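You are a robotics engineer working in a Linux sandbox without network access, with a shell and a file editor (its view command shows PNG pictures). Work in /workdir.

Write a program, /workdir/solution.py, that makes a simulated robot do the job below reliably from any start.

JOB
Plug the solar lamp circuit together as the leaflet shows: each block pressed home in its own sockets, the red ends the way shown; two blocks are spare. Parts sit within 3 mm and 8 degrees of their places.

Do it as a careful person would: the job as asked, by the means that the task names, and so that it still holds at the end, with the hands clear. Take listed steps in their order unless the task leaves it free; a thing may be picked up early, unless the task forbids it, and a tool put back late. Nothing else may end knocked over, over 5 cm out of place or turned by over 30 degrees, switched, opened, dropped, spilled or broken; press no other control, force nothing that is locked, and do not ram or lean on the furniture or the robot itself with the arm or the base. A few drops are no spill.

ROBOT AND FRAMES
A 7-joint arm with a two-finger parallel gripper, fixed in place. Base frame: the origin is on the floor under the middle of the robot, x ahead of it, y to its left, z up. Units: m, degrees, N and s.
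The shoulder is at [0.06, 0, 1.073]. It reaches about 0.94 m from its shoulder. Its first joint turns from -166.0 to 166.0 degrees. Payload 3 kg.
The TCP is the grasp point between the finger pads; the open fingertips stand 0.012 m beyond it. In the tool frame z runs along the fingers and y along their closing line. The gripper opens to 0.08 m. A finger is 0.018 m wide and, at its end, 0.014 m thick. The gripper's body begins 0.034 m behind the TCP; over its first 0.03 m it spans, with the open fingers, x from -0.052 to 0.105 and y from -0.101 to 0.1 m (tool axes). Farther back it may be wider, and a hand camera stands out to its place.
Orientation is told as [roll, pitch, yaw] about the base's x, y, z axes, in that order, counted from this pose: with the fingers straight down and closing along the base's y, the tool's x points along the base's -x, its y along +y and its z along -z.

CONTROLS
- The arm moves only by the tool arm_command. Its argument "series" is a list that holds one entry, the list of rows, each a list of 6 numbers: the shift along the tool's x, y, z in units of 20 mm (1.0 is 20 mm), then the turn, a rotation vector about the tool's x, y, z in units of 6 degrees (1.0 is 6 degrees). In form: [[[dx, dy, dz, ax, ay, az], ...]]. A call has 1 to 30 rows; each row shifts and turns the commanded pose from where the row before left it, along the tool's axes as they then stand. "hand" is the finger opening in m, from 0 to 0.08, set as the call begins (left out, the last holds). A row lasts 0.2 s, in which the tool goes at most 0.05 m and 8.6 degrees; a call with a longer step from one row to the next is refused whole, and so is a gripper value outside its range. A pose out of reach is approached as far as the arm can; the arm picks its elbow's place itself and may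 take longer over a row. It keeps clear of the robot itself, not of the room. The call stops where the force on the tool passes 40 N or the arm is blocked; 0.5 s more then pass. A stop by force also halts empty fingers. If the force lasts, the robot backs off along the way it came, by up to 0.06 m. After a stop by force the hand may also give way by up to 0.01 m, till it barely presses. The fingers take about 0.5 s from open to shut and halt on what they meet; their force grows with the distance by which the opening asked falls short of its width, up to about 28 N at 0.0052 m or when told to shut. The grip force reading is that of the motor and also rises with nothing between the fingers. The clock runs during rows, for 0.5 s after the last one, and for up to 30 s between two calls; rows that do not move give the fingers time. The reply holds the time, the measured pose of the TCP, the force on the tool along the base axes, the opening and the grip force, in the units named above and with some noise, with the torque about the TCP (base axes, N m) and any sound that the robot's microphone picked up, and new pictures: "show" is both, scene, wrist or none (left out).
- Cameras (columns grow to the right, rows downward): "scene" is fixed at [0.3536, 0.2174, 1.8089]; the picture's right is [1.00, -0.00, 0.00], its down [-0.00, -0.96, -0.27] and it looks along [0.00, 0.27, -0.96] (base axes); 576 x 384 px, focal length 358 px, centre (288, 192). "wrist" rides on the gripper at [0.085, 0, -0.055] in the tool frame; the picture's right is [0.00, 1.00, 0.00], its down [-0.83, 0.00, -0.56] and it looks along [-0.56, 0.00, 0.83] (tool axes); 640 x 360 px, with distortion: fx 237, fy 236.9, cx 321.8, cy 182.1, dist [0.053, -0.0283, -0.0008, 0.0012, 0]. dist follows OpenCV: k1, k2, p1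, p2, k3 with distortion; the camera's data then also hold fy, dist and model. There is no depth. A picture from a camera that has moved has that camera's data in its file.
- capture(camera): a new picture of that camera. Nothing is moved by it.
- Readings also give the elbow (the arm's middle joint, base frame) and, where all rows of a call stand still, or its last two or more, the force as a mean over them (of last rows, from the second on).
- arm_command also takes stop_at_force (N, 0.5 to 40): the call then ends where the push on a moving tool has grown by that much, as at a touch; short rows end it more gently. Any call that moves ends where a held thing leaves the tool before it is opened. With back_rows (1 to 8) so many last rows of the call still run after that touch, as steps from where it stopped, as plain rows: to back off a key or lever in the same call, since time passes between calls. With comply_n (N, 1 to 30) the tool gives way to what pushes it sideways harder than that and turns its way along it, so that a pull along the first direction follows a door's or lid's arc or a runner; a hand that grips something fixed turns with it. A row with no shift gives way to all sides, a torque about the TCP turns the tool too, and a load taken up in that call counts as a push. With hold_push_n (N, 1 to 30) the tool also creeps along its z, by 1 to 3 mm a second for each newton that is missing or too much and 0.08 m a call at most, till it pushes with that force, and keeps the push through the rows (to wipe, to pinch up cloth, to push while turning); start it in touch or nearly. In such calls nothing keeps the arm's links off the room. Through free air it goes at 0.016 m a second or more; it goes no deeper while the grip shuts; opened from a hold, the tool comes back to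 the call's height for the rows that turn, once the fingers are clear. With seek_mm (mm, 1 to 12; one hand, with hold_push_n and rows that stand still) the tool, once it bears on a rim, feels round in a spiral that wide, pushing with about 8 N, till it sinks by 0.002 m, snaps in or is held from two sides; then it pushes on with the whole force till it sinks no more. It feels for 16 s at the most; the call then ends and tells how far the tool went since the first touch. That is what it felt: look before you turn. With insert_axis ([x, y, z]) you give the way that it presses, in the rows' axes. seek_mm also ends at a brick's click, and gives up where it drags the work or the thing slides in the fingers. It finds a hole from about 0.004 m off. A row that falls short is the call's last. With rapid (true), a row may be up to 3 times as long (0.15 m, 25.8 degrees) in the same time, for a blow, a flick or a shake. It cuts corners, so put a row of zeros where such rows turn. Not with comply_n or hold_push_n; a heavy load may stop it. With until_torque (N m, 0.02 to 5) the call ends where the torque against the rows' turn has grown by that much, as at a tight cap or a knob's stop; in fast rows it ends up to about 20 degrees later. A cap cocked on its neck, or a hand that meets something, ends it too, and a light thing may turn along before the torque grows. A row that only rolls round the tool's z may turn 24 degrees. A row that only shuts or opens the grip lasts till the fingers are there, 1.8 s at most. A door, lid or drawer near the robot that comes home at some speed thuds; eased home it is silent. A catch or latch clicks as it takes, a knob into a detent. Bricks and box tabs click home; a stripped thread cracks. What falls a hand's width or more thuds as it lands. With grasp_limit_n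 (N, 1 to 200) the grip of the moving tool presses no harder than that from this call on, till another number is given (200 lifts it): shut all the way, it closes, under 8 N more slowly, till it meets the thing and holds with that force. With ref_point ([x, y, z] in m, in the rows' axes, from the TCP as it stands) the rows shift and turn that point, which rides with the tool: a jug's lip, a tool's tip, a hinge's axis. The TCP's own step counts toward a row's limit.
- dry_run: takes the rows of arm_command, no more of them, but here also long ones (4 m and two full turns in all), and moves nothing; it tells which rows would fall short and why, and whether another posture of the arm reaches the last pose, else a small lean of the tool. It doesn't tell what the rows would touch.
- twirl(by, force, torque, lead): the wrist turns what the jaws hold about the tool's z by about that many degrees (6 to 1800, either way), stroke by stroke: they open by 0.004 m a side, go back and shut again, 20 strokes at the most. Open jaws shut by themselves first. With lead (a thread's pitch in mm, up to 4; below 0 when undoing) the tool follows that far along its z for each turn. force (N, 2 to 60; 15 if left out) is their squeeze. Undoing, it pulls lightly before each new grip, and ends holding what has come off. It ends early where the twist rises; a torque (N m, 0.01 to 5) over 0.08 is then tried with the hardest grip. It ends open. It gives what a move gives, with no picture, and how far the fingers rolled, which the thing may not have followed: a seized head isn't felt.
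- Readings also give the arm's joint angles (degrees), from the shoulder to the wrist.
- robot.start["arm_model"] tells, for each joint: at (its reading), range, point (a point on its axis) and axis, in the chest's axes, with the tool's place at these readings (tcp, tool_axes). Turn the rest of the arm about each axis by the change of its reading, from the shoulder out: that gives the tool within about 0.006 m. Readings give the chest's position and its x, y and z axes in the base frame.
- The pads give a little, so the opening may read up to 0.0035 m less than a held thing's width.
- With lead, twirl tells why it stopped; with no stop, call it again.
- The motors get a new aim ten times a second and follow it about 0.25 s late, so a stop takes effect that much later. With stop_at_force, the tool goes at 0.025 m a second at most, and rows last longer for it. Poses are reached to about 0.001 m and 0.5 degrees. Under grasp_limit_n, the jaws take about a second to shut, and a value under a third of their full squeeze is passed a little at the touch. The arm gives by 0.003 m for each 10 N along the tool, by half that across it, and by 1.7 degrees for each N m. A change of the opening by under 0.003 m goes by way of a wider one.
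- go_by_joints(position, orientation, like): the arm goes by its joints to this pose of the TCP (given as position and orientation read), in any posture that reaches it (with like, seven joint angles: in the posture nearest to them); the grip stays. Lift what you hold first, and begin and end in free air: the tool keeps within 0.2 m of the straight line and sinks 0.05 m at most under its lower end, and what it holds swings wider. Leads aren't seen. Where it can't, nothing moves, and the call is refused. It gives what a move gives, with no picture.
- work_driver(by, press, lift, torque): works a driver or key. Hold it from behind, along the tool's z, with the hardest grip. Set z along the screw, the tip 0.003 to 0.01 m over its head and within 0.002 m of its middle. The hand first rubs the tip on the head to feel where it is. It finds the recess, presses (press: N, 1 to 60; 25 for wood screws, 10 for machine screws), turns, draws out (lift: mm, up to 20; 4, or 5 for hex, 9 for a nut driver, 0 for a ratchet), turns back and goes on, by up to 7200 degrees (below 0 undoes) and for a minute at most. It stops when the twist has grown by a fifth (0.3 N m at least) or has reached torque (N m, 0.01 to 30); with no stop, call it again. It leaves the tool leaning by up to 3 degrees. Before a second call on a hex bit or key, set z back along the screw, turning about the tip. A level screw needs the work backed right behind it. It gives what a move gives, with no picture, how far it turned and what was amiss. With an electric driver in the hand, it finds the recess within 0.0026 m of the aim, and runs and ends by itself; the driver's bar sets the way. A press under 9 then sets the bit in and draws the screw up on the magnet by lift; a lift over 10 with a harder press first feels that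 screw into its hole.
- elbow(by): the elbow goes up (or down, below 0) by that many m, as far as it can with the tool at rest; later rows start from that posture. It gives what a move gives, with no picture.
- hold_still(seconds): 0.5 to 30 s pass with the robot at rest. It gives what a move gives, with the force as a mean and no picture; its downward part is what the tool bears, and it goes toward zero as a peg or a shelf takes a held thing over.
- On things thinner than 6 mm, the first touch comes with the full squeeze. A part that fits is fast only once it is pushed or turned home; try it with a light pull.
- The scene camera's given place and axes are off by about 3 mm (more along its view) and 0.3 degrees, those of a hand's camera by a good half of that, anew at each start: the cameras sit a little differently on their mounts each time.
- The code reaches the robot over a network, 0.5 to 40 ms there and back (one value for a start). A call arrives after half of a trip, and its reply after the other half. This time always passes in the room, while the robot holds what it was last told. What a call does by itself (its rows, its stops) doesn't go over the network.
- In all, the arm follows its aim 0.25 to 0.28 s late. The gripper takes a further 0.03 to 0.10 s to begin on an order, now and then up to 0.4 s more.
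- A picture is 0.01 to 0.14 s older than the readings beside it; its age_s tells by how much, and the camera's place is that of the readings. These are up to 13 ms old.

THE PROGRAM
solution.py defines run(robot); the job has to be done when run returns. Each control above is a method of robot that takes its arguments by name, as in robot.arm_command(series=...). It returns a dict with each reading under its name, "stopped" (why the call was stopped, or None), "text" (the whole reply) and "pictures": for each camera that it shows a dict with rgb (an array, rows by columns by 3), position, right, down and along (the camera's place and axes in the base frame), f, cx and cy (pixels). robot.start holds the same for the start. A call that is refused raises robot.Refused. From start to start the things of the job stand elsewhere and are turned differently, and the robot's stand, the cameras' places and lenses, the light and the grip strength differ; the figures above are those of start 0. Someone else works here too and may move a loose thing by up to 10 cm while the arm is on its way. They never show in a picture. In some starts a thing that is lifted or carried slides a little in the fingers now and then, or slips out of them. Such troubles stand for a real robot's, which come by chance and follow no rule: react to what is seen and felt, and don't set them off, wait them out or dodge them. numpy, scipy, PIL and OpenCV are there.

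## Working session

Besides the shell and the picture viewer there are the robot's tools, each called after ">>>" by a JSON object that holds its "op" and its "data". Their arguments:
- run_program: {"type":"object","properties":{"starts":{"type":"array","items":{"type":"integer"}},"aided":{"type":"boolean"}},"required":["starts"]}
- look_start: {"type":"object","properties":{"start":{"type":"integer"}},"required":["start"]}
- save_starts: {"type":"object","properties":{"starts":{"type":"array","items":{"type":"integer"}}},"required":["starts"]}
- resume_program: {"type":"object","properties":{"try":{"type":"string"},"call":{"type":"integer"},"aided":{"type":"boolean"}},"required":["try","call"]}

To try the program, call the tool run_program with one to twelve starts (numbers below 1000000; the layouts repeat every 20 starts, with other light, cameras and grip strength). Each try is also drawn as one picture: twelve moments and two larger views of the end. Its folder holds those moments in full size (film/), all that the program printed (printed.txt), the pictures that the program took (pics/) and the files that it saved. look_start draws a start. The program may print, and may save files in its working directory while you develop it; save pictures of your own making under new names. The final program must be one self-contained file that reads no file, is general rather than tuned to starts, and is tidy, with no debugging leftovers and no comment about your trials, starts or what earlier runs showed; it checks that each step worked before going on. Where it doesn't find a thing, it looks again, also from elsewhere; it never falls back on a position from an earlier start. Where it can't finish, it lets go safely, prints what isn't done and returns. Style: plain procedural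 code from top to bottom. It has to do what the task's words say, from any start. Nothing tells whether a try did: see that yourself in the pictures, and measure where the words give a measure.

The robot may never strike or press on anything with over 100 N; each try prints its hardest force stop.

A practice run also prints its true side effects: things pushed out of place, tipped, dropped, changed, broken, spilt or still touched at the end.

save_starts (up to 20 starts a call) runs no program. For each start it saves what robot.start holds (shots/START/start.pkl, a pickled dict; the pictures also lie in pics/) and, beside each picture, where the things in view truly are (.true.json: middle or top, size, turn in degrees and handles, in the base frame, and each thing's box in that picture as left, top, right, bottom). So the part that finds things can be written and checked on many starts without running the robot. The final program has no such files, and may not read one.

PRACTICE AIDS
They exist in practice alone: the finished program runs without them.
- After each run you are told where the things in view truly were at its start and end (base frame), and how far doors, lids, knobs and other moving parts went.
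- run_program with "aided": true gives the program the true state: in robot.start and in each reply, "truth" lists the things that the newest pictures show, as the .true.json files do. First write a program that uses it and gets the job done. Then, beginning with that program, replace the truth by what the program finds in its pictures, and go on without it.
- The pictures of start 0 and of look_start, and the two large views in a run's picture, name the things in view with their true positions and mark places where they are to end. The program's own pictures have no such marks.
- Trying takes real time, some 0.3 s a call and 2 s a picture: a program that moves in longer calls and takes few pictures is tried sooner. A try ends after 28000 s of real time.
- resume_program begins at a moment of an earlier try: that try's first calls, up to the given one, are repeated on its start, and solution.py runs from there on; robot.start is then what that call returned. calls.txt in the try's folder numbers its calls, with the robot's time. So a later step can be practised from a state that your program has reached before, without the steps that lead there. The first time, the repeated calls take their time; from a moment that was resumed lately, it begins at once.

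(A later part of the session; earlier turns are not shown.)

```bash
cd /workdir; ls; wc -l dev/[a-h]_*.py; cat dev/a_base.py dev/b_cam.py
```

```text
dev
dev_014
dev_old
pics
runs
shots
solution.py
start0
truths.txt
  175 dev/a_base.py
  167 dev/b_cam.py
  154 dev/c_scene.py
  259 dev/d_blocks.py
  187 dev/e_room.py
  224 dev/f_look.py
  175 dev/g_plan.py
  324 dev/h_job.py
 1665 total
import itertools
from types import SimpleNamespace

import cv2
import numpy as np
from scipy.optimize import least_squares, linear_sum_assignment
from scipy.spatial.transform import Rotation

# Lengths are in m and angles in degrees. A pose is a pair (position, rotation matrix).
MM = 0.001
X, Y, Z = np.eye(3)
FINGERS_DOWN = np.diag([-1.0, 1.0, -1.0])

# The panel's frame lies in its top face: x to the right, y away from the yellow stripe.
PANEL_HALF = np.array([118, 84]) * MM
PIN_X = 9.5 * MM
SLOTS = [(x * MM, y * MM, 0) for x in (-60, 0, 60) for y in (-60, 0, 60)]
SLOTS += [(x * MM, y * MM, 90) for x in (-90, -30, 30, 90) for y in (-30, 30)]
SOCKETS = np.array([[x + s * PIN_X * (a == 0), y + s * PIN_X * (a == 90), 0] for x, y, a in SLOTS for s in (-1, 1)])
NODES = np.round((SOCKETS - 0.03 * X) / 0.06) * 0.06 + 0.03 * X
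BOARD_Z, TABLE_Z = -22 * MM, -31 * MM

CAMERA_DIP = 55.84
CAMERA_AT = np.array([85, 0, -55]) * MM
CAMERA_ALONG = np.array([-np.cos(np.radians(CAMERA_DIP)), 0, np.sin(np.radians(CAMERA_DIP))])
CAMERA = CAMERA_AT, np.array([Y, np.cross(CAMERA_ALONG, Y), CAMERA_ALONG]).T

# What is known in this run.
now = SimpleNamespace()


# ---------------------------------------------------------------- geometry

def turn(axis, degrees):
    return Rotation.from_rotvec(np.multiply.outer(degrees, axis), degrees=True).as_matrix()


def angle_between(a, b):
    return np.degrees(Rotation.from_matrix(np.swapaxes(a, -1, -2) @ b).magnitude())


def heading(v):
    return np.degrees(np.arctan2(v[..., 1], v[..., 0]))


def place(pose, points):
    """Points given in a pose's frame; with a row of poses, for each of them."""
    shift = pose[0][:, None] if pose[0].ndim > 1 else pose[0]
    return np.asarray(points) @ np.swapaxes(pose[1], -1, -2) + shift


def local(pose, points):
    return (np.asarray(points) - pose[0]) @ pose[1]


def join(a, b):
    return a[0] + (a[1] @ b[0][..., None])[..., 0], a[1] @ b[1]


def inverse(pose):
    back = np.swapaxes(pose[1], -1, -2)
    return -(back @ pose[0][..., None])[..., 0], back


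def raised(pose, by):
    return pose[0] + Z * by, pose[1]


def corners(low, high, step=np.inf):
    """A box's corners or, with a step, points all over its faces."""
    sides = [np.linspace(a, b, 2 + int(abs(b - a) / step)) for a, b in zip(low, high)]
    points = np.stack(np.meshgrid(*sides, indexing="ij"), -1).reshape(-1, 3)
    return points[(np.isclose(points, low) | np.isclose(points, high)).any(1)]


def nudged(pose, by):
    """A pose shifted by the first three numbers and turned about its own origin by the last three, in radians."""
    return pose[0] + by[..., :3], Rotation.from_rotvec(by[..., 3:]).as_matrix() @ pose[1]


def climb(rating, spread, rounds, count=60):
    """Searches round zero, with ever closer random samples, for the row of numbers that is rated best."""
    random = np.random.default_rng(0)
    mean, scatter = np.zeros(len(spread)), np.eye(len(spread))
    weights = np.log(count / 4 + 0.5) - np.log(np.arange(1, count // 4 + 1))
    weights /= weights.sum()
    for _ in range(rounds):
        steps = random.standard_normal((count, len(spread))) @ np.linalg.cholesky(scatter).T
        steps[0] = 0
        steps = steps[np.argsort(-rating((mean + steps) * spread))[:len(weights)]]
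        mean, scatter = mean + weights @ steps, 0.45 * scatter + 0.55 * steps.T * weights @ steps
    return mean * spread


# ---------------------------------------------------------------- the arm

def forward(joints):
    """Joint points, joint axes and tool pose for each row of joint angles."""
    model = now.robot.start["arm_model"]
    chest = np.array(now.robot.start["chest position"])
    shift, rot = np.zeros((len(joints), 3)), np.tile(np.eye(3), (len(joints), 1, 1))
    points, axes = [], []
    for k in range(7):
        point, axis = np.array(model["point"][k]) + chest, np.array(model["axis"][k])
        points.append(shift + rot @ point)
        axes.append(rot @ axis)
        rot = rot @ turn(axis / np.linalg.norm(axis), joints[:, k] - model["at"][k])
        shift = points[-1] - rot @ point
    tool = shift + rot @ (np.array(model["tcp"]) + chest), rot @ np.array(model["tool_axes"]).T
    return np.stack(points, 1), np.stack(axes, 1), tool


def lean_and_spin(pose):
    """A tool orientation as a lean from the vertical and a spin within the last joint's range."""
    p, rot = pose
    axis = np.cross(-Z, rot[..., 2])
    sine = np.linalg.norm(axis, axis=-1, keepdims=True)
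    lean = axis / np.maximum(sine, 1e-9) * np.arctan2(sine, -rot[..., 2:, 2])
    level = Rotation.from_rotvec(-lean).as_matrix() @ rot @ FINGERS_DOWN
    middle = heading(p - now.shoulder) + 45
    return lean, middle + (heading(level[..., 0]) - middle + 180) % 360 - 180


def reach(poses):
    """For each tool pose: the degrees left to the nearest joint limit (below 0: out of reach), and the joints' points."""
    p, rot = poses
    limits = np.array(now.robot.start["arm_model"]["range"])
    limits[2], limits[3, 0] = (-45, 45), 28
    bearing = heading(p - now.shoulder)
    joints = np.tile([0.0, 35, 0, 105, 0, 40, 0], (len(p), 1))
    joints[:, 0], joints[:, 6] = bearing, bearing - lean_and_spin(poses)[1]
    for step in range(30):
        points, axes, tool = forward(joints)
        miss = np.hstack([p - tool[0], 0.3 * Rotation.from_matrix(rot @ tool[1].transpose(0, 2, 1)).as_rotvec()])
        jac = np.concatenate([np.cross(axes, tool[0][:, None] - points), 0.3 * axes], 2) * [[1], [1], [0.4], [1], [1], [1], [1]]
        normal = jac.transpose(0, 2, 1) @ jac + np.eye(6) * (2e-3 if step < 10 else 1e-4)
        change = np.degrees(jac @ np.linalg.solve(normal, miss[..., None]))[..., 0] * [1, 1, 0.4, 1, 1, 1, 1]
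        change /= np.maximum(1, np.abs(change).max(1, keepdims=True) / 20)
        joints = np.clip(joints + change, limits[:, 0], limits[:, 1])
    spare = np.minimum(joints - limits[:, 0], limits[:, 1] - joints).min(1)
    return np.where(np.linalg.norm(miss, axis=1) < 2 * MM, spare, -1), points


def line(a, b, step=0.045, degrees=8.0):
    """Poses from a (left out) to b, in steps that a row allows."""
    (lean_a, spin_a), (lean_b, spin_b) = lean_and_spin(a), lean_and_spin(b)
    sweep = 1.15 * np.hypot(spin_b - spin_a, np.degrees(np.linalg.norm(lean_b - lean_a)))
    count = int(max(1, np.ceil(np.linalg.norm(b[0] - a[0]) / step), np.ceil(sweep / degrees)))
    return [(a[0] + (b[0] - a[0]) * t,
             Rotation.from_rotvec(lean_a + (lean_b - lean_a) * t).as_matrix()
             @ turn(Z, spin_a + (spin_b - spin_a) * t) @ FINGERS_DOWN) for t in np.arange(1, count + 1) / count]


def rows_for(start, way):
    rows = []
    for pose in way:
        shift, rot = join(inverse(start), pose)
        rows.append([float(v) for v in (*shift / 0.02, *Rotation.from_matrix(rot).as_rotvec(degrees=True) / 6)])
        start = pose
    return rows


def read_pose():
    rot = Rotation.from_euler("xyz", now.reply["orientation"], degrees=True).as_matrix()
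    return np.array(now.reply["position"], float), rot @ FINGERS_DOWN


def tool_pose():
    """The tool's pose as read, set right by the camera's place in the last picture."""
    return join(read_pose(), now.correction)


def camera_pose(picture):
    rot = Rotation.from_matrix(np.array([picture["right"], picture["down"], picture["along"]], float).T).as_matrix()
    return np.array(picture["position"], float), rot


# ---------------------------------------------------------------- pictures

def make_view(reply, camera="wrist"):
    """A picture without its distortion; free is 1 where neither its rim nor a finger hides the scene."""
    data = reply["pictures"][camera]
    lens = np.array([[data["f"], 0, data["cx"]], [0, data.get("fy", data["f"]), data["cy"]], [0, 0, 1]], float)
    rgb = np.ascontiguousarray(data["rgb"])
    maps = cv2.initUndistortRectifyMap(lens, np.array(data.get("dist", [0.0] * 5)), None, lens, rgb.shape[1::-1], cv2.CV_32F)
    view = SimpleNamespace(
        rgb=cv2.remap(rgb, *maps, cv2.INTER_LANCZOS4, borderMode=cv2.BORDER_REPLICATE), lens=lens,
        free=cv2.remap(np.ones(rgb.shape[:2], np.float32), *maps, cv2.INTER_NEAREST),
        given=camera_pose(data), tool=join(camera_pose(data), inverse(CAMERA)), on_hand=camera == "wrist")
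    if view.on_hand:
        for box in finger_boxes(reply["gripper_width"]):
            paint(view.free, view, place(view.tool, corners(*box)), 0, 2)
    return view


def eye(view, mount=None):
    """The camera's pose, with the error of the hand camera's mount taken out."""
    if not view.on_hand:
        return view.given
    mount = now.mount if mount is None else mount
    return join(view.given, (mount[:3], Rotation.from_rotvec(mount[3:]).as_matrix()))


def project(view, points, mount=None):
    q = local(eye(view, mount), points) @ view.lens.T
    return np.where(q[..., 2:] > MM, q[..., :2] / np.maximum(q[..., 2:], MM), -999)


def sample(image, pixels, outside=0):
    flat = np.clip(pixels.reshape(-1, 2), -9, 9999).astype(np.float32)
    padded = np.vstack([flat, np.zeros((-len(flat) % 1024, 2), np.float32)]).reshape(-1, 1024, 2)
    values = cv2.remap(image, padded, None, cv2.INTER_LINEAR, borderValue=(outside,) * 4)
    return values.reshape(-1, *image.shape[2:])[:len(flat)].reshape(*pixels.shape[:-1], *image.shape[2:])


def plane_grid(half, step):
    x, y = np.meshgrid(*(np.arange(-round(h / step), round(h / step) + 1) * step for h in half))
    return np.stack([x, y, 0 * x], -1)


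def finger_boxes(opening):
    """The pads and the shanks of both fingers in the tool's frame."""
    half = opening / 2
    right = [((-9 * MM, half, -9 * MM), (9 * MM, half + 15 * MM, 12 * MM)),
             ((-10.5 * MM, half + 5 * MM, -36 * MM), (10.5 * MM, half + 27 * MM, -5 * MM))]
    return [(np.array(low) * [1, side, 1], np.array(high) * [1, side, 1]) for low, high in right for side in (1, -1)]


def paint(image, view, points, value, grow=0):
    """Fills the outline that a convex body of these points has in the picture."""
    points = points[local(eye(view), points)[:, 2] > 0.01]
    if len(points):
        hull = cv2.convexHull((project(view, points) * 16).round().astype(np.int32))
        cv2.fillConvexPoly(image, hull, value, shift=4)
        if grow:
            cv2.polylines(image, [hull], True, value, 2 * grow, shift=4)


def log_grey(view):
    return np.log(view.rgb.astype(np.float32).mean(2) + 8)


# ---------------------------------------------------------------- the panel

def match_panel(view, near):
    """Finds the panel's printed grid round a point, at any turn and height; gives its pose or None."""
    step = 2 * MM
    grid = plane_grid((0.36, 0.36), step) + near
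    pixels = project(view, grid)
    flat = sample(log_grey(view), pixels)
    marks = cv2.morphologyEx(flat, cv2.MORPH_BLACKHAT, np.ones((5, 5), np.uint8))
    marks = np.minimum(marks, 0.4) * cv2.erode(sample(view.free, pixels), np.ones((7, 7), np.uint8))
    marks = cv2.GaussianBlur(marks, (0, 0), 1.2) + 0.01 * np.random.default_rng(0).random(marks.shape, np.float32)
    best = (0.4, None)
    for scale, yaw in itertools.product(1.04 ** np.arange(-6, 7), range(0, 180, 3)):
        half = int(0.125 * scale / step)
        drawing = np.zeros((2 * half + 1,) * 2, np.uint8)
        ends = ((np.stack([SOCKETS, NODES], 1) @ turn(Z, yaw).T)[..., :2] * scale / step + half) * 16
        for socket, node in ends.round().astype(int):
            cv2.line(drawing, socket, node, 110, 1, cv2.LINE_AA, 4)
            cv2.circle(drawing, socket, 16, 255, -1, cv2.LINE_AA, 4)
        drawing = cv2.GaussianBlur(drawing.astype(np.float32), (0, 0), 1.2)
        _, score, _, (col, row) = cv2.minMaxLoc(cv2.matchTemplate(marks, drawing, cv2.TM_CCOEFF_NORMED))
        if score > best[0]:
            camera = eye(view)[0]
            best = (score, (camera + (grid[row + half, col + half] - camera) / scale, turn(Z, yaw)))
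    if best[1] is None:
        return None
    sides = [best[1], (best[1][0], best[1][1] @ turn(Z, 180))]
    stripe = [[x, -77 * MM, 0] for x in np.linspace(-0.1, 0.1, 21)]
    colours = [sample(view.rgb, project(view, place(pose, stripe))).astype(float) for pose in sides]
    return sides[int(np.argmax([np.mean((c[:, 0] - c[:, 2]) / (c[:, 0] + 8)) for c in colours]))]


def spot_sockets(view, panel, within):
    """Numbers and pixels of the sockets that show near where the panel's pose puts them, and how many ought to show."""
    step = 0.4 * MM
    edge = 14
    grid = plane_grid((within + edge * step,) * 2, step)
    grey, free = log_grey(view), view.free.copy()
    for block in now.blocks:
        pose = join(panel, join(inverse(now.panel), block.pose)) if hasattr(block, "slot") else block.pose
        paint(free, view, place(pose, SHAPES[block.kind].tips), 0, 2)
    if now.held:
        paint(free, view, place(join(view.tool, now.held.pose), SHAPES[now.held.kind].tips), 0, 4)
    numbers, pixels, looked_for = [], [], 0
    for number, socket in enumerate(SOCKETS):
        patch = project(view, place(panel, grid + socket))
        if sample(free, patch[edge // 2:-edge // 2, edge // 2:-edge // 2]).min() < 1:
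            continue
        looked_for += 1
        flat = sample(grey, patch)
        dark = (cv2.GaussianBlur(flat, (0, 0), 5) - cv2.GaussianBlur(flat, (0, 0), 3))[edge:-edge, edge:-edge]
        row, col = np.unravel_index(dark.argmax(), dark.shape)
        if dark.max() < 0.05 or not (0 < row < len(dark) - 1 and 0 < col < len(dark) - 1):
            continue
        fine = [(a - c) / (2 * (a - 2 * b + c)) for a, b, c in (dark[row, col - 1:col + 2], dark[row - 1:row + 2, col])]
        numbers.append(number)
        pixels.append(project(view, place(panel, socket + grid[row + edge, col + edge] + step * np.array([*fine, 0]))))
    return np.array(numbers, int), np.reshape(pixels, (-1, 2)), looked_for


def fit_panel(views, panel, within, with_mount=False):
    """Fits the panel's pose, and if asked the camera's mount, to the sockets; None if they don't agree.
    Where next to none of them can be in sight, the pose stays as it is."""
    spots = [spot_sockets(view, panel, within) for view in views]
    found, looked_for = sum(len(spot[0]) for spot in spots), sum(spot[2] for spot in spots)
    trace("sockets", found, looked_for) if found < 0.8 * looked_for or found < 6 else None
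    if found < max(3, 0.6 * looked_for):
        return panel if looked_for < 6 and not with_mount else None

    def unpack(x):
        pose = panel[0] + [x[0], x[1], x[3]], turn(Z, np.degrees(x[2])) @ panel[1]
        return pose, x[4:] if with_mount else now.mount

    def misses(x):
        pose, mount = unpack(x)
        parts = [(project(view, place(pose, SOCKETS[numbers]), mount) - pixels).ravel()
                 for view, (numbers, pixels, _) in zip(views, spots)]
        return np.concatenate(parts + [mount * 30 if with_mount else x * [50, 50, 10, 500]])

    start = np.concatenate([np.zeros(4), now.mount]) if with_mount else np.zeros(4)
    fit = least_squares(misses, start, loss="soft_l1", f_scale=0.3, x_scale=MM)
    fit = least_squares(misses, fit.x, loss="cauchy", f_scale=0.4, x_scale=MM)
    trace("panel", len(fit.fun) // 2, np.median(np.abs(fit.fun)), fit.x * 1000)
    if np.median(np.abs(fit.fun[:2 * found])) > (0.6 if with_mount else 1.5):
        return None
    pose, now.mount = unpack(fit.x)
    return pose


def find_wood(view):
    """The middle of the largest patch of wood in the picture, as a direction from the camera."""
    hue, saturation, value = cv2.split(cv2.cvtColor(cv2.GaussianBlur(view.rgb, (0, 0), 1.5), cv2.COLOR_RGB2HSV))
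    wood = (hue > 10) & (hue < 32) & (saturation > 50) & (saturation < 160) & (value > 60)
    wood = cv2.morphologyEx(wood.astype(np.uint8), cv2.MORPH_OPEN, np.ones((5, 5), np.uint8))
    count, _, stats, middles = cv2.connectedComponentsWithStats(wood)
    if count < 2:
        return None
    areas = stats[1:, cv2.CC_STAT_AREA]
    middle = np.average(middles[1:], 0, areas * (areas > 0.3 * areas.max()))
    return eye(view)[1] @ np.linalg.solve(view.lens, [*middle, 1])
```

```bash
cd /workdir; cat dev/c_scene.py dev/d_blocks.py
```

```text
# ---------------------------------------------------------------- colours and scenery

# Beside the panel's grey: log of red over green, log of blue over green, log of brightness; then the spread of each.
COLOURS = {
    "table": (-0.275, -0.11, -0.77, 0.035, 0.022, 0.2), "wood": (0.15, -0.275, -0.27, 0.025, 0.04, 0.22),
    "dim wood": (0.25, -0.41, -0.72, 0.05, 0.09, 0.33), "grey": (0, -0.005, 0.02, 0.02, 0.025, 0.22),
    "dim grey": (0.05, -0.09, -0.4, 0.045, 0.06, 0.27), "ink": (0, 0, -0.6, 0.03, 0.04, 0.4),
    "paper": (0.02, -0.04, 0.08, 0.025, 0.03, 0.3), "metal": (0.08, -0.18, -0.55, 0.11, 0.13, 0.35),
    "black": (0.09, -0.15, -1.2, 0.09, 0.115, 0.23), "lit black": (0.01, 0, -1.0, 0.045, 0.045, 0.21),
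    "stripe": (0, -0.01, -0.05, 0.03, 0.04, 0.3), "red": (1.05, -0.19, -0.87, 0.2, 0.15, 0.22),
    "blue": (-0.3, 0.42, -0.74, 0.22, 0.13, 0.18), "navy": (-0.12, 0.21, -1.15, 0.1, 0.11, 0.33),
    "orange": (0.6, -0.78, -0.67, 0.06, 0.22, 0.2), "green": (-0.72, -0.57, -0.88, 0.25, 0.13, 0.23),
    "purple": (0.35, 0.57, -0.63, 0.06, 0.13, 0.18), "yellow": (0.22, -1.24, -0.48, 0.04, 0.25, 0.2),
    "amber": (0.37, -1.15, -0.53, 0.05, 0.28, 0.23), "white": (0.05, -0.07, -0.06, 0.03, 0.04, 0.17),
    "slate": (0, -0.01, -0.59, 0.045, 0.045, 0.16), "brown": (0.32, -0.385, -1.02, 0.055, 0.075, 0.16),
    "lit brown": (0.28, -0.21, -0.91, 0.045, 0.05, 0.16), "beige": (0.13, -0.28, -0.38, 0.07, 0.08, 0.23)}
ANY_COLOUR = 0.15

# What each kind of scenery shows, and what share of it may be of any colour.
SCENERY = {
    "room": ({"grey": 0.2, "ink": 0.2, "table": 0.2}, 0.4), "table": ({"table": 1}, 0.03),
    "leaflet": ({"paper": 0.6, "ink": 0.15}, 0.25), "board": ({"wood": 0.8, "dim wood": 0.2}, 0.03),
    "label": ({"green": 0.4, "table": 0.1, "grey": 0.2, "wood": 0.1}, 0.3), "rail": ({"wood": 0.2, "dim wood": 0.8}, 0.05),
    "panel": ({"grey": 0.7, "dim grey": 0.3}, 0.03), "print": ({"grey": 0.4, "ink": 0.5, "dim grey": 0.1}, 0.03),
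    "stripe": ({"yellow": 0.7, "grey": 0.2}, 0.1)}

# Boxes in the bench's frame, which is the panel's as long as that stands in its place on the board.
TABLE = (-0.597, -0.219, TABLE_Z), (0.597, 0.55, TABLE_Z)
BOARD = (-0.37, -0.175, TABLE_Z), (0.37, 0.125, BOARD_Z)
LABEL = (-0.06, -0.172, BOARD_Z), (0.06, -0.154, BOARD_Z)
RAILS = [((min(s * 0.139, s * end), y - 0.011, BOARD_Z), (max(s * 0.139, s * end), y + 0.011, -6 * MM))
         for s in (-1, 1) for y, end in ((-0.08, 0.365), (0.04, 0.313))]
PANEL = (*-PANEL_HALF, BOARD_Z), (*PANEL_HALF, 0)
PRINT_RIM = np.array([2.5, 2.5, 0]) * MM
STRIPE = (-0.112, -0.08, 0), (0.112, -0.074, 0)
# The leaflet's frame lies in the middle of its lower front edge; its sheet leans back from there.
SHEET, SHEET_LEAN = ((-0.21, 0, 0), (0.21, 0.297, 0)), 63.2
LEAFLET_FOOT = (-0.21, 0, 0), (0.21, 0.193, 0)


def find_white(views):
    """The colour of the panel, by which all others are judged."""
    spots = place(now.panel, [[x, y, 0] for x in (-0.06, 0, 0.06) for y in (-0.03, 0.03)])
    found = [sample(view.rgb, project(view, spots))[sample(view.free, project(view, spots)) == 1] for view in views]
    return np.median(np.vstack(found), 0).astype(np.float32)


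def plain_tones(view):
    logs = np.log(cv2.GaussianBlur(view.rgb.astype(np.float32), (0, 0), 0.6) / now.white + np.float32(0.04))
    return logs @ np.array([[1, 0, 1 / 3], [-1, -1, 1 / 3], [0, 1, 1 / 3]], np.float32)


def tones(view):
    """Each pixel's colour as COLOURS gives it. The table, the wood and the panel round it tell of light and shade."""
    tone = plain_tones(view)
    on_panel, sums = np.zeros_like(view.free), np.zeros((*view.free.shape, 2), np.float32)
    paint(on_panel, view, place(now.panel, corners(*PANEL, 0.03)), 1)
    for name, in_full_light, where in (("table", -0.6, 1), ("wood", -0.12, 1), ("grey", 0.15, on_panel)):
        light = tone[..., 2] - in_full_light
        plain = (np.abs(tone[..., :2] - COLOURS[name][:2]) < 2.2 * np.array(COLOURS[name][3:5])).all(-1) * where * view.free
        sums += np.dstack([light, np.ones_like(light)]) * (plain * (light > -1.3))[..., None]
    sums = cv2.GaussianBlur(sums, (0, 0), 16)
    tone[..., 2] -= 0.6 * (sums[..., 0] - 0.001) / (sums[..., 1] + 0.002)
    return tone


def likeness(tone, colour):
    """The log of how likely a tone is on a surface of that colour."""
    colour = np.asarray(colour, np.float32)
    off = sum(((tone[..., k] - colour[..., k]) / colour[..., 3 + k]) ** 2 for k in range(3))
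    return -4.5 * np.log1p(off / 6) - np.log(14 * colour[..., 3:].prod(-1))


def sheet_pose(leaflet):
    return leaflet[0], leaflet[1] @ turn(X, SHEET_LEAN)


def scenery():
    """Name, pose and box of all that is not a block, from the farthest to the nearest."""
    return [("table", now.bench, TABLE), ("leaflet", now.leaflet, LEAFLET_FOOT), ("leaflet", sheet_pose(now.leaflet), SHEET),
            ("board", now.bench, BOARD), ("label", now.bench, LABEL), *[("rail", now.bench, rail) for rail in RAILS],
            ("panel", now.panel, PANEL), ("stripe", now.panel, STRIPE)]


def edges(view):
    """The colour's slope at each pixel, beside the steepest nearby: its square to the right, cross term and square downward."""
    root = np.sqrt(cv2.GaussianBlur(view.rgb.astype(np.float32), (0, 0), 0.7) / now.white)
    right, down = (cv2.Sobel(root, -1, k, 1 - k, scale=1 / 8) for k in (1, 0))
    slope = np.dstack([(right * right).sum(2), (2 * right * down).sum(2), (down * down).sum(2)])
    steepest = cv2.dilate(np.sqrt(slope[..., 0] + slope[..., 2]), np.ones((5, 5), np.uint8))
    return slope / (steepest[..., None] + np.float32(0.02)) ** 2


def changed(view, **parts):
    return SimpleNamespace(**{**vars(view), **parts})


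def study(view):
    """The view with each pixel's tone, how well the scenery explains it, and how much of an edge it is."""
    if hasattr(view, "tone"):
        return view
    zones = np.zeros(view.free.shape, np.uint8)
    prints = [("print", now.panel, (np.minimum(*ends) - PRINT_RIM, np.maximum(*ends) + PRINT_RIM)) for ends in zip(SOCKETS, NODES)]
    for name, pose, box in scenery() + prints:
        paint(zones, view, place(pose, corners(*box, 0.03)), list(SCENERY).index(name))
    tone = tones(view)
    names = sorted({name for shares, _ in SCENERY.values() for name in shares})
    shares = np.array([[shares.get(name, 0) for name in names] + [rest] for shares, rest in SCENERY.values()], np.float32)
    shares = cv2.blur(shares[zones], (5, 5))
    explained = shares[..., -1] * ANY_COLOUR + sum(shares[..., k] * np.exp(likeness(tone, COLOURS[name])) for k, name in enumerate(names))
    return changed(view, tone=np.dstack([tone, np.log(explained)]).astype(np.float32), edge=edges(view),
                   free=view.free * np.where(zones, 1, 0.15).astype(np.float32))


def fit_outline(views, pose, face, box, colours, spread):
    """Shifts and turns a pose on the table till a flat face of one of these colours stands out from the green.
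    Gives the pose and a mark from -1 to 1."""
    (left, front, _), (right, back, top) = box
    points, signs = [], []
    for gap in (-0.02, -0.008, -0.003, 0.003, 0.008, 0.02):
        ring = [(x, y) for x in np.linspace(left - gap, right + gap, 30) for y in (front - gap, back + gap)]
        ring += [(x, y) for y in np.linspace(front - gap, back + gap, 20) for x in (left - gap, right + gap)]
        points += [(x, y, top) for x, y in ring]
        signs += [-np.sign(gap)] * len(ring)
    points = place(face((np.zeros(3), np.eye(3))), points)
    signs = np.array(signs) * (points[:, 2] < 0.08)
    maps = []
    for view in views:
        tone = tones(view)
        own, green = np.max([likeness(tone, COLOURS[name]) for name in colours], 0), likeness(tone, COLOURS["table"])
        maps.append(np.dstack([(np.clip(own + 2, 0, 1) - np.clip(green + 2, 0, 1)) * view.free, view.free]))

    def moved(by, start):
        return nudged(start, by @ np.eye(6)[[0, 1, 5]])

    def sums(by, start):
        world = place(moved(by, start), points[signs != 0])
        seen = sum(sample(image, project(view, world)) for view, image in zip(views, maps))
        return (seen[..., 0] / np.maximum(seen[..., 1], 1)) @ signs[signs != 0], np.minimum(seen[..., 1], 1).sum(-1)

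    pose = moved(climb(lambda by: sums(by, pose)[0], np.array(spread), 5, 240), pose)
    pose = moved(climb(lambda by: sums(by, pose)[0], np.array(spread) / 5, 12, 32), pose)
    total, count = sums(np.zeros(3), pose)
    return pose, total / max(count, 100)


def fit_board(views):
    return fit_outline(views, now.panel, lambda pose: pose, BOARD, ("wood", "dim wood"), (0.02, 0.02, 0.05))


def fit_leaflet(views, near):
    return fit_outline(views, near, sheet_pose, SHEET, ("paper", "ink"), (0.08, 0.04, 0.2))


# ---------------------------------------------------------------- the blocks

# In mm: half the width, the colour, whether the +x end is red, and the colour and box of what sits on top.
KINDS = {
    "link": (7, "black", False, "stripe", (-11, -1.5, 11), (11, 1.5, 11.3)),
    "solar": (9, "blue", True, "navy", (-14, -8, 11), (10, 8, 12)),
    "diode": (9, "orange", True, "black", (-5.5, -2.2, 11), (3.5, 2.2, 15.7)),
    "fuse": (9, "purple", False, "stripe", (-10, -2.2, 11), (10, 2.2, 15.7)),
    "capacitor": (9, "green", True, "navy", (-7.3, -5.3, 11), (3.3, 5.3, 22)),
    "lamp": (9, "white", True, "amber", (-7, -4, 11), (1, 4, 21.5)),
    "resistor": (9, "yellow", False, "beige", (-7, -2.2, 11), (7, 2.2, 15.7)),
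    "spare lamp": (9, "slate", True, "green", (-7, -4, 11), (1, 4, 21.5)),
    "spare resistor": (9, "brown", False, "beige", (-7, -2.2, 11), (7, 2.2, 15.7))}
HALF_LENGTH, HALF_HEIGHT, PIN_END = 15 * MM, 11 * MM, 25 * MM
# The radius of a block's edges, and the rim of a black block that looks light.
ROUNDING, DARK_RIM = 1.1 * MM, 0.3 * MM
EDGE_WEIGHT, CHANCE_EDGE = 6, 0.35

# The ways in which a block can rest: on its pins, on its top, on either side, on either end.
RESTS = np.array([np.eye(3), turn(X, 180), turn(X, 90), turn(X, -90), turn(Y, 90), turn(Y, -90)])


def face_points(low, high):
    """Rows of a point, the normal and the area, all over a box's faces."""
    counts = np.ceil((high - low) / (3 * MM) - 0.01).astype(int)
    steps = (high - low) / counts
    cells = [a + step * (np.arange(count) + 0.5) for a, step, count in zip(low, steps, counts)]
    return [(*point, *np.eye(3)[k] * side, steps.prod() / steps[k]) for k in range(3) for side, level in ((-1, low[k]), (1, high[k]))
            for point in itertools.product(*cells[:k], [level], *cells[k + 1:])]


def edge_points(low, high, radius, creases):
    """Rows for the pieces of a rounded box's edges: the middle of the rounding, the piece itself,
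    the sum of the normals of the two faces that meet there, the radius, and whether it shows against the box itself."""
    rows = []
    for k in range(3):
        count = int(np.ceil((high[k] - low[k]) / (3 * MM) - 0.2))
        piece = np.eye(3)[k] * (high[k] - low[k] - radius) / max(count, 1)
        for number, sides in itertools.product(range(count), itertools.product((-1, 1), repeat=2)):
            sides = np.insert(sides, k, 0)
            middle = (low + high) / 2 + sides * ((high - low) / 2 - radius) + piece * (number - (count - 1) / 2)
            rows.append((*middle, *piece, *sides, radius, creases))
    return np.array(rows)


def make_shape(kind):
    """A block as boxes, with points on their faces and edges. Its frame lies in the middle of its body."""
    half, colour, red_end, top_colour, top_low, top_high = KINDS[kind]
    parts = [(colour, (-15, -half, -11), (10 if red_end else 15, half, 11)), (top_colour, top_low, top_high)]
    parts += [("red", (10, -half, -11), (15, half, 11))] * red_end
    parts += [("metal", (x - 1.7, -1.7, -25), (x + 1.7, 1.7, -11)) for x in (-9.5, 9.5)]
    boxes = np.array([(low, high) for _, low, high in parts]) * MM
    faces = []
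    for (name, _, _), box in zip(parts, boxes):
        for row in face_points(*box):
            look = "stripe" if (kind, name, row[5]) == ("capacitor", "navy", 1) else name
            faces.append((*row, *COLOURS[look], *COLOURS.get("lit " + look, COLOURS[look])))
    faces = np.random.default_rng(0).permutation(np.array(faces, np.float32))
    outside = faces[:, None, :3] + faces[:, None, 3:6] * 0.1 * MM
    faces = faces[~((outside > boxes[:, 0]) & (outside < boxes[:, 1])).all(2).any(1)]
    body = np.array([15, half, 11]) * MM - DARK_RIM * (kind == "link")
    pins = np.vstack([edge_points(*box, 1.7 * MM, False) for box in boxes[-2:]])
    edges = [edge_points(-body, body, ROUNDING, True), pins[pins[:, 8] <= 0]]
    if kind == "link":
        stripe = edge_points(*boxes[1], 0, True)
        edges.append(stripe[stripe[:, 8] > 0] * (1, 1, 1, 1, 1, 1, 0, 0, 1, 1, 1))
    if red_end:
        ring = edge_points(-body, boxes[0, 1], 0, True)
        edges.append(ring[ring[:, 6] > 0] * (1, 1, 1, 1, 1, 1, 0, 1, 1, 1, 1))
    return SimpleNamespace(half=half * MM, polar=red_end, boxes=boxes, faces=faces, edges=np.vstack(edges).astype(np.float32),
                           tips=np.vstack([corners(*box) for box in boxes]))


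SHAPES = {kind: make_shape(kind) for kind in KINDS}


def in_sight(shape, points, camera, depth=0.1 * MM):
    """Which of a block's points its own boxes don't hide from a camera, given in the block's frame."""
    ray = (camera - points + 1e-9)[:, None]
    inset = np.minimum(depth, (shape.boxes[:, 1] - shape.boxes[:, 0]) / 3)
    near, far = (shape.boxes[:, 0] + inset - points[:, None]) / ray, (shape.boxes[:, 1] - inset - points[:, None]) / ray
    enter, leave = np.minimum(near, far).max(2), np.maximum(near, far).min(2)
    return ~((leave > enter) & (leave > 0)).any(1)


def unblocked(views, blocks):
    """The views with these blocks left out of account."""
    masked = []
    for view in views:
        free = view.free.copy()
        for block in blocks:
            for box in SHAPES[block.kind].boxes:
                paint(free, view, place(block.pose, corners(*box)), 0)
        masked.append(changed(view, free=free, rims=np.dstack([view.edge, free])))
    return masked


def camera_seen_from(poses, view):
    """For each pose: where the camera is in its frame, and the matrix that takes a ray from there into the picture."""
    camera = eye(view)
    source = ((camera[0] - poses[0])[:, None] @ poses[1]).astype(np.float32)
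    return source, (view.lens @ camera[1].T @ poses[1]).transpose(0, 2, 1).astype(np.float32)


def colour_match(kind, views, poses, every=1):
    """For each of some similar poses: how much better a block there explains the pixels than the scenery does,
    and how many pixels tell."""
    faces = SHAPES[kind].faces[::every]
    match, pixel_count = np.zeros((2, len(poses[0])))
    for view in views:
        source, to_picture = camera_seen_from(poses, view)
        seen = faces[in_sight(SHAPES[kind], faces[:, :3], source[0, 0])]
        q = (seen[:, :3] - source) @ to_picture
        pixels = q[..., :2] / q[..., 2:]
        facing = np.maximum(source[:, 0] @ seen[:, 3:6].T - (seen[:, :3] * seen[:, 3:6]).sum(1), 0)
        area = facing * seen[:, 6] * view.lens[0, 0] ** 2 / q[..., 2] ** 3 * sample(view.free, pixels)
        tone = sample(view.tone, pixels)
        looks = np.where(seen[:, 3:6] @ poses[1][0, 2:].T > 0.7, seen[:, 13:], seen[:, 7:13])
        match += (area * np.clip(likeness(tone, looks) - tone[..., 3], -5, 3)).sum(1)
        pixel_count += area.sum(1)
    return match, pixel_count


def edges_seen(shape, camera):
    """The pieces of a block's edges that show to a camera, given in its frame, and the points at which they show."""
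    middle, sides = shape.edges[:, :3], shape.edges[:, 6:9]
    facing = (camera - middle) * sides
    at_rim = (facing < 0).any(1) & (facing > 0).any(1)
    outward = sides * np.where(at_rim[:, None], np.abs(facing).sum(1, keepdims=True) - np.abs(facing), 1)
    points = middle + outward / np.linalg.norm(outward, axis=1, keepdims=True) * shape.edges[:, 9:10]
    shown = (at_rim | (shape.edges[:, 10] > 0)) & in_sight(shape, points, camera, MM)
    return shape.edges[shown], points[shown]


def edge_match(kind, views, poses):
    """For each of some similar poses: for how many pixels the block's edges run along edges of the pictures,
    beyond what chance gives. The far edge of a face that is seen edge-on doesn't count."""
    match = np.zeros(len(poses[0]))
    for view in views:
        source, to_picture = camera_seen_from(poses, view)
        seen, points = edges_seen(SHAPES[kind], source[0, 0])
        rays, distance = points - source, np.linalg.norm(source, axis=-1)
        weight = np.clip((-rays * seen[:, 6:9]).max(-1) / distance / 0.2, 0, 1) * distance / distance[0]
        q, piece = rays @ to_picture, seen[:, 3:6] @ to_picture
        pixels = q[..., :2] / q[..., 2:]
        right, down = np.moveaxis((piece[..., :2] - pixels * piece[..., 2:]) / q[..., 2:], -1, 0)
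        slope = np.moveaxis(sample(view.rims, pixels), -1, 0)
        across = np.sqrt(np.maximum(slope[0] * down ** 2 - slope[1] * right * down + slope[2] * right ** 2, 0))
        match += (weight * slope[3] * (across - CHANCE_EDGE * np.hypot(right, down))).sum(1)
    return match


def merit(kind, views, poses):
    return colour_match(kind, views, poses)[0] + EDGE_WEIGHT * edge_match(kind, views, poses)


def one(pose):
    return pose[0][None], pose[1][None]


def covered(pose, box, points):
    """Which points lie over or under a box."""
    q = local(pose, points)[..., :2]
    return ((q > box[0][:2]) & (q < box[1][:2])).all(-1)


def floor_under(points):
    """The height of the table, the board or the panel under each point."""
    height = np.full(np.shape(points)[:-1], now.bench[0][2] + TABLE_Z)
    for pose, box in ((now.bench, BOARD), (now.panel, PANEL)):
        height[covered(pose, box, points)] = pose[0][2] + box[1][2]
    return height


def resting(kind, spot, rot):
    """The pose of a block, turned so, that rests on what is under a spot."""
    depth = -(SHAPES[kind].tips @ np.swapaxes(rot, -1, -2))[..., 2].min(-1)
    return spot * [1, 1, 0] + Z * (floor_under(spot) + depth)[..., None], rot


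def tilt_from_rest(rot):
    return np.degrees(np.arccos(min(1, np.abs(rot[2]).max())))


def refine(kind, views, pose, spread=1.0, rounds=14):
    """The pose nearby that fits best, as a block with its merit, its mark from -3 to 3 and its number of pixels."""
    spread = spread * np.array([1.5 * MM] * 3 + [0.08] * 3)
    pose = nudged(pose, climb(lambda by: merit(kind, views, nudged(pose, by)), spread, rounds))
    return judge(kind, views, pose)


def judge(kind, views, pose):
    colour, pixel_count = (float(value[0]) for value in colour_match(kind, views, one(pose)))
    outline = edge_match(kind, views, one(pose))[0]
    tips = place(pose, SHAPES[kind].tips)
    afloat = np.clip(abs((tips[:, 2] - floor_under(tips)).min()) / (5 * MM) - 0.6, 0, 2)
    odd = 0.2 * (np.clip(tilt_from_rest(pose[1]) / 8 - 0.5, 0, 1) + afloat)
    return SimpleNamespace(kind=kind, pose=pose, merit=colour + EDGE_WEIGHT * outline - odd * pixel_count,
                           mark=colour / (pixel_count + 50), pixels=pixel_count)


def views_on(views, point, most=4):
    """The views that show most of what is at a point."""
    ball = point + corners([-0.012] * 3, [0.012] * 3, 0.012)
    sizes = np.array([sample(view.free, project(view, ball)).mean() / np.sum((eye(view)[0] - point) ** 2) for view in views])
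    return [views[k] for k in np.argsort(-sizes)[:most] if sizes[k] > 0.1 * sizes.max()]


def search(kind, views, point):
    """Tries every way in which a block of this kind may rest near a point."""
    views = views_on(views, point)
    if not views:
        return None
    lifts = (0, 7, 14) if floor_under(point) < now.panel[0][2] - 0.01 else (-14, -7, 0, 7)
    shifts = np.array(list(itertools.product((-6, -2, 2, 6), (-6, -2, 2, 6), lifts))) * MM
    tries = []
    for rest in RESTS if SHAPES[kind].polar else RESTS[[0, 1, 2, 4]]:
        found = []
        for rot in turn(Z, np.arange(0, 360, 20)) @ rest:
            spots = resting(kind, point + shifts, rot)[0] + shifts * Z
            colour = colour_match(kind, views, (spots, np.tile(rot, (len(spots), 1, 1))), 4)[0]
            found.append((colour.max(), spots[colour.argmax()], rot))
        found.sort(key=lambda entry: -entry[0])
        tries += found[:1] + [entry for entry in found if angle_between(entry[2], found[0][2]) > 50][:1]
    tries.sort(key=lambda entry: -entry[0])
    if tries[0][0] <= 0:
        return None
    fits = [refine(kind, views, (spot, rot), 1.3, 6) for colour, spot, rot in tries[:6] if colour > 0.5 * tries[0][0]]
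    fits.sort(key=lambda fit: -fit.merit)
    return max((refine(kind, views, fit.pose) for fit in fits[:2]), key=lambda fit: fit.merit)


def sightings(views, middle, half, kinds):
    """Places in a part of the bench where the pictures show a kind's colour, the clearest first: (strength, kind, point)."""
    grid = plane_grid(half, 4 * MM) @ now.bench[1].T + middle
    on_table = covered(now.bench, TABLE, grid) & ~covered(now.leaflet, LEAFLET_FOOT, grid)
    votes = {kind: [] for kind in kinds}
    layers = [grid * [1, 1, 0] + Z * (floor_under(grid) + height)[..., None] for height in (0.008, 0.017, 0.026)]
    for layer in layers:
        totals, weight = {kind: 0 for kind in kinds}, 2
        for view in views:
            pixels = project(view, layer)
            share = sample(view.free, pixels) / np.sum((layer - eye(view)[0]) ** 2, -1)
            tone, weight = sample(view.tone, pixels), weight + share
            for kind in kinds:
                body, top = KINDS[kind][1], KINDS[kind][3]
                own = np.maximum(likeness(tone, COLOURS[top]) - 1.5, likeness(tone, COLOURS[body]))
                own = np.maximum(own, likeness(tone, COLOURS.get("lit " + body, COLOURS[body])))
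                totals[kind] = totals[kind] + share * np.clip(own - tone[..., 3], -1, 3)
        for kind in kinds:
            votes[kind].append(cv2.GaussianBlur(totals[kind] / weight, (0, 0), 1.5))
    found = []
    for kind in kinds:
        best = np.max(votes[kind], 0) * on_table
        for row, col in np.argwhere((best == cv2.dilate(best, np.ones((7, 7), np.uint8))) & (best > 0.5)):
            found.append((best[row, col], kind, layers[np.argmax(votes[kind], 0)[row, col]][row, col]))
    return sorted(found, key=lambda entry: -entry[0])
```

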